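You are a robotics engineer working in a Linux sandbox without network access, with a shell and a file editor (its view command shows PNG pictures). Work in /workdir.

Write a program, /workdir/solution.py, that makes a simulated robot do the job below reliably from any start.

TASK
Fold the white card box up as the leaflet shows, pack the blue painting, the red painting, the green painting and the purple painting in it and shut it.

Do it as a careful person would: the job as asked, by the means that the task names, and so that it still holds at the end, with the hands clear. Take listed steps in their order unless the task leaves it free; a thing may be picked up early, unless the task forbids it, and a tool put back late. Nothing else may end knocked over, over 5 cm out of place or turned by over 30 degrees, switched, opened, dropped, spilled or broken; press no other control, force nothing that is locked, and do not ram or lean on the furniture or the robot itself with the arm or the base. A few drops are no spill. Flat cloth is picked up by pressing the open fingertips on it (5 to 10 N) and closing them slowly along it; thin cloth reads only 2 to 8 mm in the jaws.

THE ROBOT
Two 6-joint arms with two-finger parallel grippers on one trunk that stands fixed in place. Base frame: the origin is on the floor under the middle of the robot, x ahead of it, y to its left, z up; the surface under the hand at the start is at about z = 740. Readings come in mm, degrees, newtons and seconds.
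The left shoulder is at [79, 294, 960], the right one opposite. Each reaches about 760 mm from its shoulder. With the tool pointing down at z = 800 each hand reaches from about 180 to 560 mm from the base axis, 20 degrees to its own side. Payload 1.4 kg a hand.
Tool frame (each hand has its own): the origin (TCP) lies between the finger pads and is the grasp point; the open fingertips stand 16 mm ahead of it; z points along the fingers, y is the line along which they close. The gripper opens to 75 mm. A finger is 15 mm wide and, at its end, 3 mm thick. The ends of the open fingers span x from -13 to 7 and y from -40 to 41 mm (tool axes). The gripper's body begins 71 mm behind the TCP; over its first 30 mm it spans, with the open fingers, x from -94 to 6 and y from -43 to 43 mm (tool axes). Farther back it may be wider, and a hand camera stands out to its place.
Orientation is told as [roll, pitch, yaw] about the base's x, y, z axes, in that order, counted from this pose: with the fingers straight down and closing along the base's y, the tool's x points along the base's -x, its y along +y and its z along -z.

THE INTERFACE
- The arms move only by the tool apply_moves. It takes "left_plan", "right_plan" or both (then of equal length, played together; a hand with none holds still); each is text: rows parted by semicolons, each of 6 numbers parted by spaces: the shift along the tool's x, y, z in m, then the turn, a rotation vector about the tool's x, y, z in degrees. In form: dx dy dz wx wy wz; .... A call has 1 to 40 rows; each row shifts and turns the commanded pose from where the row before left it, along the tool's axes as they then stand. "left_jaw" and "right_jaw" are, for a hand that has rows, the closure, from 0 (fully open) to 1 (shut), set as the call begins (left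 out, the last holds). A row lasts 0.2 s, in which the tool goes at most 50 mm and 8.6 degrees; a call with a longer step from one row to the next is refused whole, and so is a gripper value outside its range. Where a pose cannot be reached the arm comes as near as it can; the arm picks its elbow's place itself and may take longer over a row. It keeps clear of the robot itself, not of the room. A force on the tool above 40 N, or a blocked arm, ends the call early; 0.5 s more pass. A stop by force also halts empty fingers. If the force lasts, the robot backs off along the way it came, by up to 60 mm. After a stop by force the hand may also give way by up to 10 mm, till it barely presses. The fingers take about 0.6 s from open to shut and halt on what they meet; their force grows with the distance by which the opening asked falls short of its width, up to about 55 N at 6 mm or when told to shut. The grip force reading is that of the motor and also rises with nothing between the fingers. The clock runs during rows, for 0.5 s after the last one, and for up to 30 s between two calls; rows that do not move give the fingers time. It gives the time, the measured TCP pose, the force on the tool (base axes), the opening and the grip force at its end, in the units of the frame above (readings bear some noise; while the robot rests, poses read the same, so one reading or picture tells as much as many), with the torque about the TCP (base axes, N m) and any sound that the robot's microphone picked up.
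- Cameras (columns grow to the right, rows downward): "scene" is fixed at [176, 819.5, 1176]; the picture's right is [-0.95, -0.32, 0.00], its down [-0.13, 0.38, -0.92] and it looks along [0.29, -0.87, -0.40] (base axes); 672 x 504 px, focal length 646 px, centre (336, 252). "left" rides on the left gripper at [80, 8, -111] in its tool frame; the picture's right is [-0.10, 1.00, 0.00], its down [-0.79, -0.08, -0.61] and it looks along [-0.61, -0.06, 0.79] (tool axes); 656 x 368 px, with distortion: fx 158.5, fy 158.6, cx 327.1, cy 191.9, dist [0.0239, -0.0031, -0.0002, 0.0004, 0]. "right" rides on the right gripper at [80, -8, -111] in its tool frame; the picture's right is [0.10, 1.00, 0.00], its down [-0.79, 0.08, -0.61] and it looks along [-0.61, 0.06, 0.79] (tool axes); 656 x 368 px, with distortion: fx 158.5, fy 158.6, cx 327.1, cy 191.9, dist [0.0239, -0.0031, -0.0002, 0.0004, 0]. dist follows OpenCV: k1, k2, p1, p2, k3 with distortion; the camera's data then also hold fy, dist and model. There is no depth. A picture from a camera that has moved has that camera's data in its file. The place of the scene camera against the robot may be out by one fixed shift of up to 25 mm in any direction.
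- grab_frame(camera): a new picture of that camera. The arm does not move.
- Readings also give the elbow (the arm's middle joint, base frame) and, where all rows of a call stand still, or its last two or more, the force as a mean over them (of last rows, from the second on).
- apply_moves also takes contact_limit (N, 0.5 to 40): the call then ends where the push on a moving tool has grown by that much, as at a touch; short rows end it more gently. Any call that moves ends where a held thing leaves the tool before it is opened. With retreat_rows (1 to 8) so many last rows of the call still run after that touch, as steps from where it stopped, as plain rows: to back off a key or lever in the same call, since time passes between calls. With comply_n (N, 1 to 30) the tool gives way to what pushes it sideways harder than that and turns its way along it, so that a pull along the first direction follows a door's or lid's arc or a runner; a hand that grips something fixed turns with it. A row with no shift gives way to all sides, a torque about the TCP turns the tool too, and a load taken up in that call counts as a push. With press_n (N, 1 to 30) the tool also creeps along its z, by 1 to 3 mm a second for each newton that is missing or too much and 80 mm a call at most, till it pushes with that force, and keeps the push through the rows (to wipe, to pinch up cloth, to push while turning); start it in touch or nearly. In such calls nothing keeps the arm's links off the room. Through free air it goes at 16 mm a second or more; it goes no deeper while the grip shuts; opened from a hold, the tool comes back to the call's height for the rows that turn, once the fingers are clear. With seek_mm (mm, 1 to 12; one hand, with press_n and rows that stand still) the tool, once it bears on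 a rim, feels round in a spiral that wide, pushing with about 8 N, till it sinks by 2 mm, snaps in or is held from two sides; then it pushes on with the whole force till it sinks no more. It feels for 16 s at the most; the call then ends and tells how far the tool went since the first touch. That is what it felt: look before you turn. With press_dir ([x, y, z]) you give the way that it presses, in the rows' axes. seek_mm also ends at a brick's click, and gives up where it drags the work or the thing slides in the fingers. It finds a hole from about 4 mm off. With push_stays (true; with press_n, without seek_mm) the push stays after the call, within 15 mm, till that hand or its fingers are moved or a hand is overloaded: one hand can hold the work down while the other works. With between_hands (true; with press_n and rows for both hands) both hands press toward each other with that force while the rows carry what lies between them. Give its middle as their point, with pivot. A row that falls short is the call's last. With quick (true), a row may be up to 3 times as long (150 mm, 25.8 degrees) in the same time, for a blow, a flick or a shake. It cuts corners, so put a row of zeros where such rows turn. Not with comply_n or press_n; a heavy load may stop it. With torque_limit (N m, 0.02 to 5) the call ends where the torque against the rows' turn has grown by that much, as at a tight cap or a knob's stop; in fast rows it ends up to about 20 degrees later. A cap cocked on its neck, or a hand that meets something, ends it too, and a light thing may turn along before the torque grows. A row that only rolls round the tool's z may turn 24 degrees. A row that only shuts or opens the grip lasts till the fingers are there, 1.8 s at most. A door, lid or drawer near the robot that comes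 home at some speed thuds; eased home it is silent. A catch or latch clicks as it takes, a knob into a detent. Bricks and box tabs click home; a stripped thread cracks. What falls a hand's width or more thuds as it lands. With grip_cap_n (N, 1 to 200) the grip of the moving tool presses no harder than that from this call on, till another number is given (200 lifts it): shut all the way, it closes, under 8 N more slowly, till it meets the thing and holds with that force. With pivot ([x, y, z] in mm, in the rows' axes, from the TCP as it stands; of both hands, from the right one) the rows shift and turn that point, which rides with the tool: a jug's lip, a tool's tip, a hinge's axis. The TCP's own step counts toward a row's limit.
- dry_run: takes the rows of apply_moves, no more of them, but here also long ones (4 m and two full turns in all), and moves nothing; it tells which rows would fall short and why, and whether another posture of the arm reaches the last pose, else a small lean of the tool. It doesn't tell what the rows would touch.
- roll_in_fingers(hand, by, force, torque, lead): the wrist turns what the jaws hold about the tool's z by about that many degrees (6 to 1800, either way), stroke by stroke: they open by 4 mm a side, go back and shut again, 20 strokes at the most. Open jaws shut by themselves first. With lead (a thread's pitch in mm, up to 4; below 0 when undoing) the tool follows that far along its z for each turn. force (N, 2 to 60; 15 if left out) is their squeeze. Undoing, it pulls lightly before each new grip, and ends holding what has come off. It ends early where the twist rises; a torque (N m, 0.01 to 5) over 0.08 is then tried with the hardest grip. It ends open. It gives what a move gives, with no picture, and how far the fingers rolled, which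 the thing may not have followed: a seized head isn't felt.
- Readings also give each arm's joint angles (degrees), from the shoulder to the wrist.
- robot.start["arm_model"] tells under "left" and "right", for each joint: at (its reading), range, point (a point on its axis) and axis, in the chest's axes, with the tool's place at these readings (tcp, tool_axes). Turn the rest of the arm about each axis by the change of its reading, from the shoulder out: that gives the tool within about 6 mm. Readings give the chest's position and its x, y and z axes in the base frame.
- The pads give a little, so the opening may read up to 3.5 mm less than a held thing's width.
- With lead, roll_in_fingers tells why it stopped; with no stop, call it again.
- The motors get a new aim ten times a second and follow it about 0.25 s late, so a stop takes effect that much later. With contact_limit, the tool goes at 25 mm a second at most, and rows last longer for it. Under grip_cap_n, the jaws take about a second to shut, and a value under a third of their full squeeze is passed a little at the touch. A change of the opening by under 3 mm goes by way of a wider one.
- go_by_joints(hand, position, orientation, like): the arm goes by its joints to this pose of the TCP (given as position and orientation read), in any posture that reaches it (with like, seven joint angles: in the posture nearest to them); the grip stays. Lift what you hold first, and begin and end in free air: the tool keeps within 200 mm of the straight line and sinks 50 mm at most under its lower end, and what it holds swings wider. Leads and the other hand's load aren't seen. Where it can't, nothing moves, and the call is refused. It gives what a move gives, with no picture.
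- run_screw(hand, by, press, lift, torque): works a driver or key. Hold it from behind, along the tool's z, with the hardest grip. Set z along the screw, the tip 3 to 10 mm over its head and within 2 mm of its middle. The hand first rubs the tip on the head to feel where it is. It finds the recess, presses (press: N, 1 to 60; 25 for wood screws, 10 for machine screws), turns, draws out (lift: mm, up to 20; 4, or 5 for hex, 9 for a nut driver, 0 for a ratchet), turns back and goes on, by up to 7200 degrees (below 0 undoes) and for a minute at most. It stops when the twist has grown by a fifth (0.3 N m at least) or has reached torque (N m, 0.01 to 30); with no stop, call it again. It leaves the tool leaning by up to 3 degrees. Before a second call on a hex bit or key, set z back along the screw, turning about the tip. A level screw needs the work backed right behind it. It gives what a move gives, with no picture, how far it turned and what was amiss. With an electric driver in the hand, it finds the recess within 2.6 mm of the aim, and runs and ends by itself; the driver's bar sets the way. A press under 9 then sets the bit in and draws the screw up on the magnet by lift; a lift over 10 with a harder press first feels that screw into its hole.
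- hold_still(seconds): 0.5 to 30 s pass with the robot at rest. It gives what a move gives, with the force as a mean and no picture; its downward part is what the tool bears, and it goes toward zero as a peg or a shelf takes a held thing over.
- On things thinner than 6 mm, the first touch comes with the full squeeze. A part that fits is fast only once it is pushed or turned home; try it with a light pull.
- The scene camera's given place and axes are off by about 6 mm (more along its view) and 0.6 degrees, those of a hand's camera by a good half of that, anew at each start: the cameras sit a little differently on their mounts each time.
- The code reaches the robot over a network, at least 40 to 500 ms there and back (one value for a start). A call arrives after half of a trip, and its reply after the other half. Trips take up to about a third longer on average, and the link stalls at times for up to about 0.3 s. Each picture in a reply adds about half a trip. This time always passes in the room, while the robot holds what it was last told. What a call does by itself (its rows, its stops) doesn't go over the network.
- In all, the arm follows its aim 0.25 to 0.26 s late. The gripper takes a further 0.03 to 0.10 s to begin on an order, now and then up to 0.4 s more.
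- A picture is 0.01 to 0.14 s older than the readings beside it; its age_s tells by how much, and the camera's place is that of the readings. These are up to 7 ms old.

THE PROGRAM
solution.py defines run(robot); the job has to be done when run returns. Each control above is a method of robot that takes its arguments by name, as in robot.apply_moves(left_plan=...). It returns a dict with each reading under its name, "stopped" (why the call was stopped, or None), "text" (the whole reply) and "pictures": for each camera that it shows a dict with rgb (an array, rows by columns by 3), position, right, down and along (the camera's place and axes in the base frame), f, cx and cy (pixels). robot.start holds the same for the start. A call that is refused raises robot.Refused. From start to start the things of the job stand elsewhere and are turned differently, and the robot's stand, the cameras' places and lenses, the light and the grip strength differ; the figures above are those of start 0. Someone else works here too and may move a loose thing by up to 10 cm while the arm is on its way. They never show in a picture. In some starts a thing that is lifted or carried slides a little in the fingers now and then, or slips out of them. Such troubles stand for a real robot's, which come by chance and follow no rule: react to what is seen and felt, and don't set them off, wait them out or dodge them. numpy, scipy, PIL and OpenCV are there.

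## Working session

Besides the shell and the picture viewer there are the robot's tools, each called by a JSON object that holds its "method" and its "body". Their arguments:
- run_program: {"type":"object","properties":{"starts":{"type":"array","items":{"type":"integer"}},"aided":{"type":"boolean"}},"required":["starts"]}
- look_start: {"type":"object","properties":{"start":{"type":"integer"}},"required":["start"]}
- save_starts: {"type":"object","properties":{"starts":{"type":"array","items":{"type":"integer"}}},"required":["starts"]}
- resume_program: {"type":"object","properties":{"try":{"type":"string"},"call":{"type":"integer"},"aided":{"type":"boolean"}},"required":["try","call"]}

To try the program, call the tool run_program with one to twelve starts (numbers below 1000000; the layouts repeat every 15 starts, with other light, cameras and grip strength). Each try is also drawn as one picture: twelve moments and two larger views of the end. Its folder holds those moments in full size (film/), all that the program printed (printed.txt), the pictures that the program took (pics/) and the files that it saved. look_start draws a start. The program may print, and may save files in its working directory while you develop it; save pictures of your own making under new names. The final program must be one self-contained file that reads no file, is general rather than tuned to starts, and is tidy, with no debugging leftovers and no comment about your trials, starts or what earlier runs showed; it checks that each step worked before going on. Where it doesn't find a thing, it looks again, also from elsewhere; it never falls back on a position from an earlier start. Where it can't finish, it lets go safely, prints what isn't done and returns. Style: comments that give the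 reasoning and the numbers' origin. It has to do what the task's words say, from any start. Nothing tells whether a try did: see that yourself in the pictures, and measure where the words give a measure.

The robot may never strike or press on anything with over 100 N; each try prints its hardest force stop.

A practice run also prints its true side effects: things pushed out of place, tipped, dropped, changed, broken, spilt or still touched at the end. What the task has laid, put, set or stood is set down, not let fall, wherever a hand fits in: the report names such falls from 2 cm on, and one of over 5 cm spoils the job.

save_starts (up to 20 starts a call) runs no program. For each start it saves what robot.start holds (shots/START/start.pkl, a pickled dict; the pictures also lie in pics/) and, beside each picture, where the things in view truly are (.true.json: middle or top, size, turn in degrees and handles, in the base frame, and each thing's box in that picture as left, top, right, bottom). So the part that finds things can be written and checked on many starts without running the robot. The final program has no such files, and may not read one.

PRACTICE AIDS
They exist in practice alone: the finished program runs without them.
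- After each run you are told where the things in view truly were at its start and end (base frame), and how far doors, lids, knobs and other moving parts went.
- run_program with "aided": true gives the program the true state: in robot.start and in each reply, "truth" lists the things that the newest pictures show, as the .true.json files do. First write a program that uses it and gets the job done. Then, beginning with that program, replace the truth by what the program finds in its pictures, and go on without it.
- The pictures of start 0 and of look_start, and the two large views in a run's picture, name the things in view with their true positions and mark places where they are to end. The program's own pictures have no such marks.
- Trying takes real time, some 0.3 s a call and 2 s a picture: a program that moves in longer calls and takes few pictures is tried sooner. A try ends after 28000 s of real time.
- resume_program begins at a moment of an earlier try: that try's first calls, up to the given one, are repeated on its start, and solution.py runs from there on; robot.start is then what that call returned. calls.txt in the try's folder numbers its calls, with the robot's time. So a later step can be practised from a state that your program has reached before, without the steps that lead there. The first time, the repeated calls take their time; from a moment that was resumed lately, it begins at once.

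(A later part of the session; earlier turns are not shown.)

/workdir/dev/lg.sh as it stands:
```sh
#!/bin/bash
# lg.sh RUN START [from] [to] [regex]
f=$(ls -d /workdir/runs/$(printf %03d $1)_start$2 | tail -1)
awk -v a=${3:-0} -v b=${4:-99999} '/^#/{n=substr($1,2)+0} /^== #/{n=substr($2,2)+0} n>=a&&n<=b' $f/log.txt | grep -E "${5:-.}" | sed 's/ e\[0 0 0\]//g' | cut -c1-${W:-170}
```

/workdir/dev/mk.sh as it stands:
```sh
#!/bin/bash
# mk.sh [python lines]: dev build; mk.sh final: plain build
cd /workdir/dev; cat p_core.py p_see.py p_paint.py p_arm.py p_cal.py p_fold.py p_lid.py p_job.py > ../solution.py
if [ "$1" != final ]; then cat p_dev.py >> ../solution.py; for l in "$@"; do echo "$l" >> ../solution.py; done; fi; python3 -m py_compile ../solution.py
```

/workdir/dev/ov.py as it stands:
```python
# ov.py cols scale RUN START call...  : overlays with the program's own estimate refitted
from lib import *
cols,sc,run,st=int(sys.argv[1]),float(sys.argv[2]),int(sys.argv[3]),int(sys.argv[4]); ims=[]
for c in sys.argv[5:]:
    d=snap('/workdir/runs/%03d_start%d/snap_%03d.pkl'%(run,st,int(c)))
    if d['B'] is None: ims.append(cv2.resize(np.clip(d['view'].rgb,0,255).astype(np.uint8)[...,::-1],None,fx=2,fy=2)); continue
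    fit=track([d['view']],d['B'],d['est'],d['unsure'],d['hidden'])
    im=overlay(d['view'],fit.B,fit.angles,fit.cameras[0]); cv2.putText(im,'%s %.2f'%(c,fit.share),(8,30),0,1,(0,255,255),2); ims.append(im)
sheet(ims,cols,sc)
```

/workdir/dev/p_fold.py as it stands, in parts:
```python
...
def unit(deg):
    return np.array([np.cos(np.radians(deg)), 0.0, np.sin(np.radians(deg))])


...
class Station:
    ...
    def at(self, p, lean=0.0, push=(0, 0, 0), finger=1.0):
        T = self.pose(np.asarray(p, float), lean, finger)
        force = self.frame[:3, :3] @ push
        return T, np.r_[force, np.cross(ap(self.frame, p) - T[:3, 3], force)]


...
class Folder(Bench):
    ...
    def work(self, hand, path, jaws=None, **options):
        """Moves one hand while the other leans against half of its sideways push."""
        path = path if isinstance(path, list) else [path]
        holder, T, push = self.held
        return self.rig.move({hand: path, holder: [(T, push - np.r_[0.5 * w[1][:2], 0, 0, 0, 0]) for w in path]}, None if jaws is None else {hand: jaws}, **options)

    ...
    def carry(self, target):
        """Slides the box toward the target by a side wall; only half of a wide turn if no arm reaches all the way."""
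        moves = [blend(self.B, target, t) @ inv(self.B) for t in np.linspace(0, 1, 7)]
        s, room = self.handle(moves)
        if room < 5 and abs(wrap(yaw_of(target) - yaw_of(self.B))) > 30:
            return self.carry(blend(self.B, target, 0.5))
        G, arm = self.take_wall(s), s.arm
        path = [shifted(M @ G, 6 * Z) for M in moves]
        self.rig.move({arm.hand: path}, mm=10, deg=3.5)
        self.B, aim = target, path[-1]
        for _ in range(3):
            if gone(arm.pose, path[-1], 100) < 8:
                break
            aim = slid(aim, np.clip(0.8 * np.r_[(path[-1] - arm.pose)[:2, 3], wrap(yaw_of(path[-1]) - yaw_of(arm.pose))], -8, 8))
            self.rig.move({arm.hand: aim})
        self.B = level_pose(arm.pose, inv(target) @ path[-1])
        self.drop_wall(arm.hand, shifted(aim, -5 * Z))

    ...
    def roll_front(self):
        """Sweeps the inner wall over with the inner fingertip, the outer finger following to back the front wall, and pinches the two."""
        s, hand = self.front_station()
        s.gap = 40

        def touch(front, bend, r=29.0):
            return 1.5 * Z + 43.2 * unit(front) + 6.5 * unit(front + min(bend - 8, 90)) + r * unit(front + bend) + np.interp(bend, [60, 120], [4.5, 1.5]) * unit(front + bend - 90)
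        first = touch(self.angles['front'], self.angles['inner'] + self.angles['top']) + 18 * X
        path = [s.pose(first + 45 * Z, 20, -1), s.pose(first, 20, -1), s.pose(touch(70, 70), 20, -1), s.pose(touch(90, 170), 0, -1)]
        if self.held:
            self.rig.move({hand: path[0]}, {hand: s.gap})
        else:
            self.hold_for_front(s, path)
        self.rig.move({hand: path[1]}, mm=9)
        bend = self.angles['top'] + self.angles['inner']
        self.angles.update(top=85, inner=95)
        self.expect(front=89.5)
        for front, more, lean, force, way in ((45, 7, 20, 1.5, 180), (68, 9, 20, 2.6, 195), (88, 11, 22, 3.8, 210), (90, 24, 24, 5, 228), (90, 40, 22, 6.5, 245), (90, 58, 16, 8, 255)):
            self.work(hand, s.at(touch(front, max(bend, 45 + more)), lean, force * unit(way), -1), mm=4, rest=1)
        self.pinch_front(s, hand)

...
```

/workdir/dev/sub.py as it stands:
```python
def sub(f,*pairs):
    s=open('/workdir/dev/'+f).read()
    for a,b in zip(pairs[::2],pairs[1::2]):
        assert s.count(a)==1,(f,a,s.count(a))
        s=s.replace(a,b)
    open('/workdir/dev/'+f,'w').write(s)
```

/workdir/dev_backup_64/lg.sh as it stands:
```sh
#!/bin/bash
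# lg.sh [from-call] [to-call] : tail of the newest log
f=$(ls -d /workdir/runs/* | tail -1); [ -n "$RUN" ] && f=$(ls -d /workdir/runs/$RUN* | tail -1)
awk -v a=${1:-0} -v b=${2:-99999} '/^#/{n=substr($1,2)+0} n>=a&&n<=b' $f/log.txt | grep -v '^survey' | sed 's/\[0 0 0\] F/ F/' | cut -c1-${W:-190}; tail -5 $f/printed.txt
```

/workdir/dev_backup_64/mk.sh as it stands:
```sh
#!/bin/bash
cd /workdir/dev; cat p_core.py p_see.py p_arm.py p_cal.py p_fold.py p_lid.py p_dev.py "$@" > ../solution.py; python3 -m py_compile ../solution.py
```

{"method": "resume_program", "body": {"try": "066_start6", "call": 349, "aided": true}}

```text
start 6: the program ran to its end; ended at 710 s after 10 calls; force stops 0; side effects: art box is still touched; art box inner is still touched; picture: runs/068_start6/film.png
truly, at the start (base frame, mm): white card box middle [467.0, -80.0, 741.0], turned -57.0 degrees; blue painting middle [434.0, 198.0, 748.0], turned 174.0 degrees; white card box inside top [468.0, -79.0, 743.0], turned -57.0 degrees; red painting middle [338.0, -288.0, 748.0], turned 157.0 degrees; green painting middle [305.0, 204.0, 748.0], turned -74.0 degrees; purple painting middle [558.0, -308.0, 748.0], turned 132.0 degrees; white card box inner wall middle [349.0, -155.0, 741.0], turned to 0.0 degrees (shut 90.0, open 0.0); white card box wall top middle [369.0, -142.0, 741.0], turned to -0.0 degrees (shut 90.0, open 0.0); white card box front wall middle [390.0, -129.0, 741.0], turned to -0.0 degrees (shut 90.0, open 0.0); white card box right front ear middle [449.0, -225.0, 741.0], turned to -0.0 degrees (shut 90.0, open 0.0); white card box left side middle [406.0, 15.0, 741.0], turned to 0.0 degrees (shut 90.0, open 0.0); white card box left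 front ear middle [327.0, -35.0, 741.0], turned to -0.0 degrees (shut 90.0, open 0.0); white card box right side middle [528.0, -175.0, 741.0], turned to 0.0 degrees (shut 90.0, open 0.0); white card box left back ear middle [482.0, 64.0, 741.0], turned to 0.0 degrees (shut 90.0, open 0.0); white card box back wall middle [543.0, -31.0, 741.0], turned to -0.0 degrees (shut 90.0, open 0.0); white card box left lid wing middle [562.0, 103.0, 741.0], turned to 0.0 degrees (shut 90.0, open 0.0)
truly, at the end (base frame, mm): white card box middle [382.0, -44.0, 741.0], turned 5.0 degrees; blue painting middle [438.0, 370.0, 748.0], turned -180.0 degrees; white card box inside top [382.0, -42.0, 743.0], turned 5.0 degrees; red painting middle [331.0, -355.0, 748.0], turned -179.0 degrees; green painting middle [326.0, 366.0, 748.0], turned 1.0 degrees; purple painting middle [639.0, -354.0, 748.0], turned 126.0 degrees; white card box inner wall middle [390.0, -126.0, 753.0], turned to 8.5 degrees (shut 90.0, open 0.0); white card box front wall middle [391.0, -133.0, 747.0], turned to 14.5 degrees (shut 90.0, open 0.0); white card box back wall middle [374.0, 47.0, 741.0], turned to 0.2 degrees (shut 90.0, open 0.0); white card box wall top middle [392.0, -150.0, 753.0], turned to 157.7 degrees (shut 90.0, open 0.0); white card box left front ear middle [316.0, -101.0, 766.0], turned to 121.6 degrees (shut 90.0, open 0.0); white card box left back ear middle [306.0, 16.0, 766.0], turned to 89.3 degrees (shut 90.0, open 0.0); white card box right back ear middle [447.0, 28.0, 766.0], turned to 89.4 degrees (shut 90.0, open 0.0); white card box right front ear middle [459.0, -89.0, 766.0], turned to 121.0 degrees (shut 90.0, open 0.0); white card box left side middle [288.0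, -52.0, 763.0], turned to 81.6 degrees (shut 90.0, open 0.0); white card box right side middle [477.0, -35.0, 763.0], turned to 80.7 degrees (shut 90.0, open 0.0)
truly, parts that move: white card box inner wall turns from 90 (shut) to 0 (open) degrees: 0 at the start, -0.4 to 11.1 on the way, 8.5 at the end; white card box wall top turns from 90 (shut) to 0 (open) degrees: -0 at the start, -0.8 to 157.7 on the way, 157.7 at the end; white card box front wall turns from 90 (shut) to 0 (open) degrees: -0 at the start, -1.7 to 85.7 on the way, 14.5 at the end; white card box right front ear turns from 90 (shut) to 0 (open) degrees: -0 at the start, -14.1 to 164.2 on the way, 121 at the end; white card box left side turns from 90 (shut) to 0 (open) degrees: 0 at the start, -0.1 to 142.3 on the way, 81.6 at the end; white card box left front ear turns from 90 (shut) to 0 (open) degrees: -0 at the start, -17.2 to 163.3 on the way, 121.6 at the end; white card box right side turns from 90 (shut) to 0 (open) degrees: 0 at the start, -0.1 to 141.1 on the way, 80.7 at the end; white card box left back ear turns from 90 (shut) to 0 (open) degrees: 0 at the start, -17.1 to 166.1 on the way, 89.3 at the end
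Trying again, as the inner wall slipped out of the fingers.
```

```bash
cd /workdir; dev/lg.sh 68 6
```

```text
RESUME /workdir/runs/066_start6/st/349.pkl 0.28
== #349 t690 cpu1 roll_front
#350 roll_front r[-9 -170 78] e[-1 0 -1] F[-2 1 0] w40 inner=1 top=45 front=14 earR=86 sideL=82 earL=85 sideR=82 heelL=89 wingL=1 heelR=89 wingR=1 box(382 -43 741 y5 t0) 
#351 roll_front r[-9 -171 32] e[-1 -1 -2] F[1 0 1] w40 
#352 roll_front r[-8 -118 62] e[0 3 2] F[-1 -1 -2] w40 top=52 front=42
#353 roll_front r[-6 -83 71] e[3 6 3] F[-1 -1 0] w40 top=54 front=37
#354 roll_front r[-7 -61 64] e[1 2 1] F[0 -2 3] w40 inner=4 top=69 front=52
#355 roll_front r[-6 -55 56] e[2 1 2] F[1 -2 5] w40 inner=7 top=94 front=50
#356 roll_front r[-7 -61 46] e[2 -9 1] F[0 -4 8] w40 top=111 front=35 earR=88 sideL=88 earL=88 sideR=88
#357 roll_front r[-7 -68 23] e[1 -15 -11] F[-1 -3 4] w40 top=138 front=6 earR=90 sideL=85 earL=90 sideR=84
#358 roll_front r[-7 -67 17] e[1 -12 -8] F[-1 -5 4] w32 top=147 front=8 earR=99 sideL=84 earL=100 sideR=83
#359 roll_front r[-6 -61 14] e[3 1 -8] F[1 0 3] w0 inner=8 top=158 front=14 earR=121 sideL=82 earL=122 sideR=81
!! Trying again, as the inner wall slipped out of the fingers.
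== #359 t710 cpu1 recover
HALT
END t710 cpu1 {'inner': 8, 'top': 158, 'front': 14, 'earR': 121, 'sideL': 82, 'earL': 122, 'sideR': 81, 'heelL': 89, 'back': 0, 'wingL': 1, 'heelR': 89, 'lid': 0, 'flap':
```

```bash
cd /workdir/dev; python3 - <<'E'
from sub import sub
sub('p_fold.py','''        for front, more, lean, force, way in ((45, 7, 20, 1.5, 180), (68, 9, 20, 2.6, 195), (88, 11, 22, 3.8, 210), (90, 24, 24, 5, 228), (90, 40, 22, 6.5, 245), (90, 58, 16, 8, 255)):
            self.work(hand, s.at(touch(front, max(bend, 45 + more)), lean, force * unit(way), -1), mm=4, rest=1)
''','''        for front, least, r, lean, force, way in ((45, 52, 20, 20, 2, 185), (68, 54, 17, 20, 3.6, 200), (88, 56, 18, 22, 5, 212), (90, 69, 24, 24, 6, 226), (90, 85, 28, 22, 7, 243), (90, 103, 29, 16, 8, 255)):
            self.work(hand, s.at(touch(front, max(bend, least), r), lean, force * unit(way), -1), mm=4, rest=1)
''',"def touch(front, bend, r=29.0):","def touch(front, bend, r=26.0):")
E
./mk.sh "DEV['resume']=[66]" "DEV['skills']=1"
```

```text
(no output)
```

{"method": "resume_program", "body": {"try": "066_start6", "call": 349, "aided": true}}

```text
start 6: the program ran to its end; ended at 746 s after 25 calls; force stops 0; side effects: none; picture: runs/069_start6/film.png
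truly, at the start (base frame, mm): white card box middle [467.0, -80.0, 741.0], turned -57.0 degrees; blue painting middle [434.0, 198.0, 748.0], turned 174.0 degrees; white card box inside top [468.0, -79.0, 743.0], turned -57.0 degrees; red painting middle [338.0, -288.0, 748.0], turned 157.0 degrees; green painting middle [305.0, 204.0, 748.0], turned -74.0 degrees; purple painting middle [558.0, -308.0, 748.0], turned 132.0 degrees; white card box inner wall middle [349.0, -155.0, 741.0], turned to 0.0 degrees (shut 90.0, open 0.0); white card box wall top middle [369.0, -142.0, 741.0], turned to -0.0 degrees (shut 90.0, open 0.0); white card box front wall middle [390.0, -129.0, 741.0], turned to -0.0 degrees (shut 90.0, open 0.0); white card box right front ear middle [449.0, -225.0, 741.0], turned to -0.0 degrees (shut 90.0, open 0.0); white card box left side middle [406.0, 15.0, 741.0], turned to 0.0 degrees (shut 90.0, open 0.0); white card box left front ear middle [327.0, -35.0, 741.0], turned to -0.0 degrees (shut 90.0, open 0.0); white card box right side middle [528.0, -175.0, 741.0], turned to 0.0 degrees (shut 90.0, open 0.0); white card box left back ear middle [482.0, 64.0, 741.0], turned to 0.0 degrees (shut 90.0, open 0.0); white card box back wall middle [543.0, -31.0, 741.0], turned to -0.0 degrees (shut 90.0, open 0.0); white card box left lid wing middle [562.0, 103.0, 741.0], turned to 0.0 degrees (shut 90.0, open 0.0)
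truly, at the end (base frame, mm): white card box middle [383.0, -44.0, 741.0], turned 5.0 degrees; blue painting middle [438.0, 370.0, 748.0], turned -180.0 degrees; white card box inside top [383.0, -42.0, 743.0], turned 5.0 degrees; red painting middle [331.0, -355.0, 748.0], turned -179.0 degrees; green painting middle [326.0, 366.0, 748.0], turned 1.0 degrees; purple painting middle [639.0, -354.0, 748.0], turned 126.0 degrees; white card box wall top middle [389.0, -110.0, 785.0], turned to 80.1 degrees (shut 90.0, open 0.0); white card box inner wall middle [388.0, -106.0, 765.0], turned to 98.8 degrees (shut 90.0, open 0.0); white card box front wall middle [389.0, -113.0, 763.0], turned to 89.4 degrees (shut 90.0, open 0.0); white card box left front ear middle [324.0, -115.0, 764.0], turned to 89.5 degrees (shut 90.0, open 0.0); white card box back wall middle [375.0, 47.0, 742.0], turned to 0.1 degrees (shut 90.0, open 0.0); white card box left back ear middle [310.0, 16.0, 763.0], turned to 89.3 degrees (shut 90.0, open 0.0); white card box right back ear middle [444.0, 28.0, 763.0], turned to 89.3 degrees (shut 90.0, open 0.0); white card box left side middle [291.0, -52.0, 763.0], turned to 88.6 degrees (shut 90.0, open 0.0); white card box right side middle [475.0, -36.0, 763.0], turned to 88.6 degrees (shut 90.0, open 0.0); white card box lid middle [367.0, 132.0, 742.0], turned to -0.1 degrees (shut 90.0, open 0.0)
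truly, parts that move: white card box inner wall turns from 90 (shut) to 0 (open) degrees: 0 at the start, 0 to 109.5 on the way, 98.8 at the end; white card box wall top turns from 90 (shut) to 0 (open) degrees: -0 at the start, -0 to 97 on the way, 80.1 at the end; white card box front wall turns from 90 (shut) to 0 (open) degrees: -0 at the start, -0 to 91.1 on the way, 89.4 at the end; white card box right front ear turns from 90 (shut) to 0 (open) degrees: -0 at the start, -0 to 103.2 on the way, 89.5 at the end; white card box left side turns from 90 (shut) to 0 (open) degrees: 0 at the start, 0 to 91.7 on the way, 88.6 at the end; white card box left front ear turns from 90 (shut) to 0 (open) degrees: -0 at the start, -0 to 101.7 on the way, 89.5 at the end; white card box right side turns from 90 (shut) to 0 (open) degrees: 0 at the start, 0 to 91.8 on the way, 88.6 at the end; white card box left back ear turns from 90 (shut) to 0 (open) degrees: 0 at the start, 0 to 89.3 on the way, 89.3 at the end
```

```bash
cd /workdir; dev/lg.sh 69 6 352
```

```text
#352 roll_front r[-9 -119 54] e[-1 3 2] F[-1 -1 -2] w40 top=55 front=40
#353 roll_front r[-7 -90 59] e[1 6 2] F[-1 -2 0] w39 inner=3 top=61 front=62
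#354 roll_front r[-7 -66 55] e[1 6 -1] F[0 -2 2] w40 inner=4 top=67 front=77 earR=87 earL=87
#355 roll_front r[-6 -57 49] e[1 3 -3] F[-1 -2 4] w40 inner=6 top=70 front=83 earR=94 earL=93
#356 roll_front r[-6 -50 41] e[2 3 -3] F[-2 -1 5] w40 inner=8 top=76 front=90 earR=103 sideL=86 earL=102 sideR=86
#357 roll_front r[-6 -50 33] e[2 3 -1] F[0 -2 7] w40 inner=13 top=86 front=91 sideL=90 sideR=90
#358 roll_front r[-7 -52 30] e[1 2 5] F[-1 -3 9] w32 inner=21 top=97 earR=96 sideL=92 earL=95 sideR=92
#359 roll_front r[-7 -60 30] e[2 2 8] F[1 -3 10] w14 inner=63 top=94 front=89 earR=90 sideL=90 earL=90 sideR=90
#360 roll_front r[-8 -54 2] e[-1 3 -4] F[1 -1 6] w29 inner=55 top=96 front=88
#361 roll_front r[-8 -63 3] e[1 2 -3] F[2 2 -3] w8 inner=110 top=71 front=90 sideL=88 sideR=88
#362 roll_front r[-8 -64 9] e[0 1 -5] F[2 1 -7] w10 back=3 box(383 -43 745 y5 t3)
#363 roll_front r[-6 -64 2] e[1 1 -2] F[0 1 18] w9 inner=104 top=77 back=1 box(383 -44 741 y5 t0)
#364 roll_front r[-8 -65 8] e[0 2 -5] F[1 2 -6] w9 back=3 box(383 -44 744 y5 t3)
#365 roll_front r[-6 -64 2] e[1 1 -1] F[0 1 18] w9 inner=102 top=78 back=1 box(383 -44 741 y5 t0)
#366 roll_front r[-8 -64 9] e[1 2 -4] F[1 1 -6] w10 back=3 box(383 -44 745 y5 t3)
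#367 roll_front r[-6 -65 2] e[2 1 -2] F[-2 1 20] w9 inner=100 top=80 back=1 box(383 -44 741 y5 t0)
 TEXT #367 ['heard: click, click']
#368 roll_front r[-8 -65 59] e[-1 1 0] F[1 0 -2] w22 inner=99
#369 roll_front r[-9 -65 44] e[-2 -2 -2] F[1 1 27] w4 
#370 roll_front r[-8 -64 73] e[0 -1 -1] F[0 0 0] w4 
#371 roll_front l[-1 52 22] e[0 2 -3] F[0 0 -1] w0 
#372 roll_front l[0 51 75] e[1 1 -1] F[1 1 -2] w0 
#374 LOOK 333 0.91 d0.8 1.5s move 0.9 err [1.5 -6.8] -0.4 front=90(89)
== DONE lock_front #374
== #374 t745 cpu3 carry:310,0,-90
HALT
END t745 cpu3 {'inner': 99, 'top': 80, 'front': 89, 'earR': 90, 'sideL': 89, 'earL': 90, 'sideR': 89, 'heelL': 89, 'back': 0, 'wingL': 1, 'heelR': 89, 'lid': 0, 'flap': 0
```

```bash
cd /workdir/dev
python3 - <<'E'
from sub import sub
sub('p_fold.py','''        for _ in range(3):
            self.work(hand, s.at([1.5, 0, 14]''','''        for _ in range(4):
            self.work(hand, s.at([1.5, 0, 14]''')
E
./mk.sh; /usr/bin/time -f %MkB python3 mock.py 11 2>&1 | tail -3; free -m; df -h /workdir | tail -1; du -sh /workdir/runs
```

```text
bash: line 331: /usr/bin/time: No such file or directory
               total        used        free      shared  buff/cache   available
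Mem:            3987         241        3826          13          86        3746
Swap:              0           0           0
/dev/vda        252G  3.6G   78G   5% /
1.9G	/workdir/runs
```

```bash
cd /workdir/dev; python3 mock.py 11 2>&1 | tail -3 & python3 mock.py 7 | tail -3; wait; cat > sum.sh <<'E'
#!/bin/bash
# sum.sh RUN: one line of skills for each start
for d in /workdir/runs/$(printf %03d $1)_start*; do echo -n "${d##*_}: "; awk '/^== DONE/{printf "|"; next} /^== #/{t=$5; sub(/shift_painting/,"sp",t); sub(/carry:.*/,"c",t); sub(/crack:/,"k:",t); sub(/fold:/,"f:",t); sub(/tuck:/,"t:",t); sub(/recover/,"R"$2,t); printf "%s ",t} /MOVED/{printf "MV "} /^HALT/{printf "HALT "} /^!! (Not|The box)/{printf "%s ",substr($0,1,30)} /^END/{printf "%s %s",$2,$3} /^Traceback/{printf "EXC "}' $d/log.txt; echo; done
E
chmod +x sum.sh; ./sum.sh 66 | cut -c1-250 | head -3; ./mk.sh "DEV['most']=3"
```

```text
The box is folded, packed and shut.
start 11 sim 903 cpu 39 fold:sideL h12 t51 tr103 j34 r55; carry:420,0,-90 h171 t94 tr93 j0 r8
The box is folded, packed and shut.
start 7 sim 921 cpu 42 fold:sideL h8 t52 tr72 j24 r41; carry:420,0,-90 h171 t94 tr93 j0 r8
start0: calibrate |sp:blue sp:green sp:red sp:purple |k:sideR k:sideL f:sideR k:sideR f:sideR R#175 k:sideR f:sideR R#211 k:sideR f:sideR f:sideR f:sideL |c c t:earR c c t:heelR c c c c c c c c c c c c c c c c !! Not done: turn the ears in; t908 cpu1
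start13: calibrate |sp:red sp:purple sp:green sp:blue |k:sideR k:sideL f:sideR f:sideR f:sideL R#185 f:sideL |c c c t:earR t:heelR c c c c c c c c c c c c c c c c c !! Not done: turn the ears in; t750 cpu116
start3: calibrate |sp:purple |drag:430,0,-90 k:sideR k:sideL R#94 k:sideL R#111 k:sideL R#128 k:sideL R#145 k:sideL R#162 k:sideL R#179 k:sideL R#196 k:sideL R#213 k:sideL R#230 k:sideL R#247 k:sideL R#264 k:sideL R#281 k:sideL R#298 k:sideL R#315 k:
```

```bash
cd /workdir; wc -l dev/p_*.py; ls
```

```text
   325 dev/p_arm.py
    81 dev/p_cal.py
   137 dev/p_core.py
   134 dev/p_dev.py
    49 dev/p_devmove.py
   497 dev/p_fold.py
   164 dev/p_job.py
   109 dev/p_lid.py
    41 dev/p_paint.py
    44 dev/p_script.py
   409 dev/p_see.py
  1990 total
__pycache__
dev
dev_backup_64
pics
runs
shots
solution.py
start0
```

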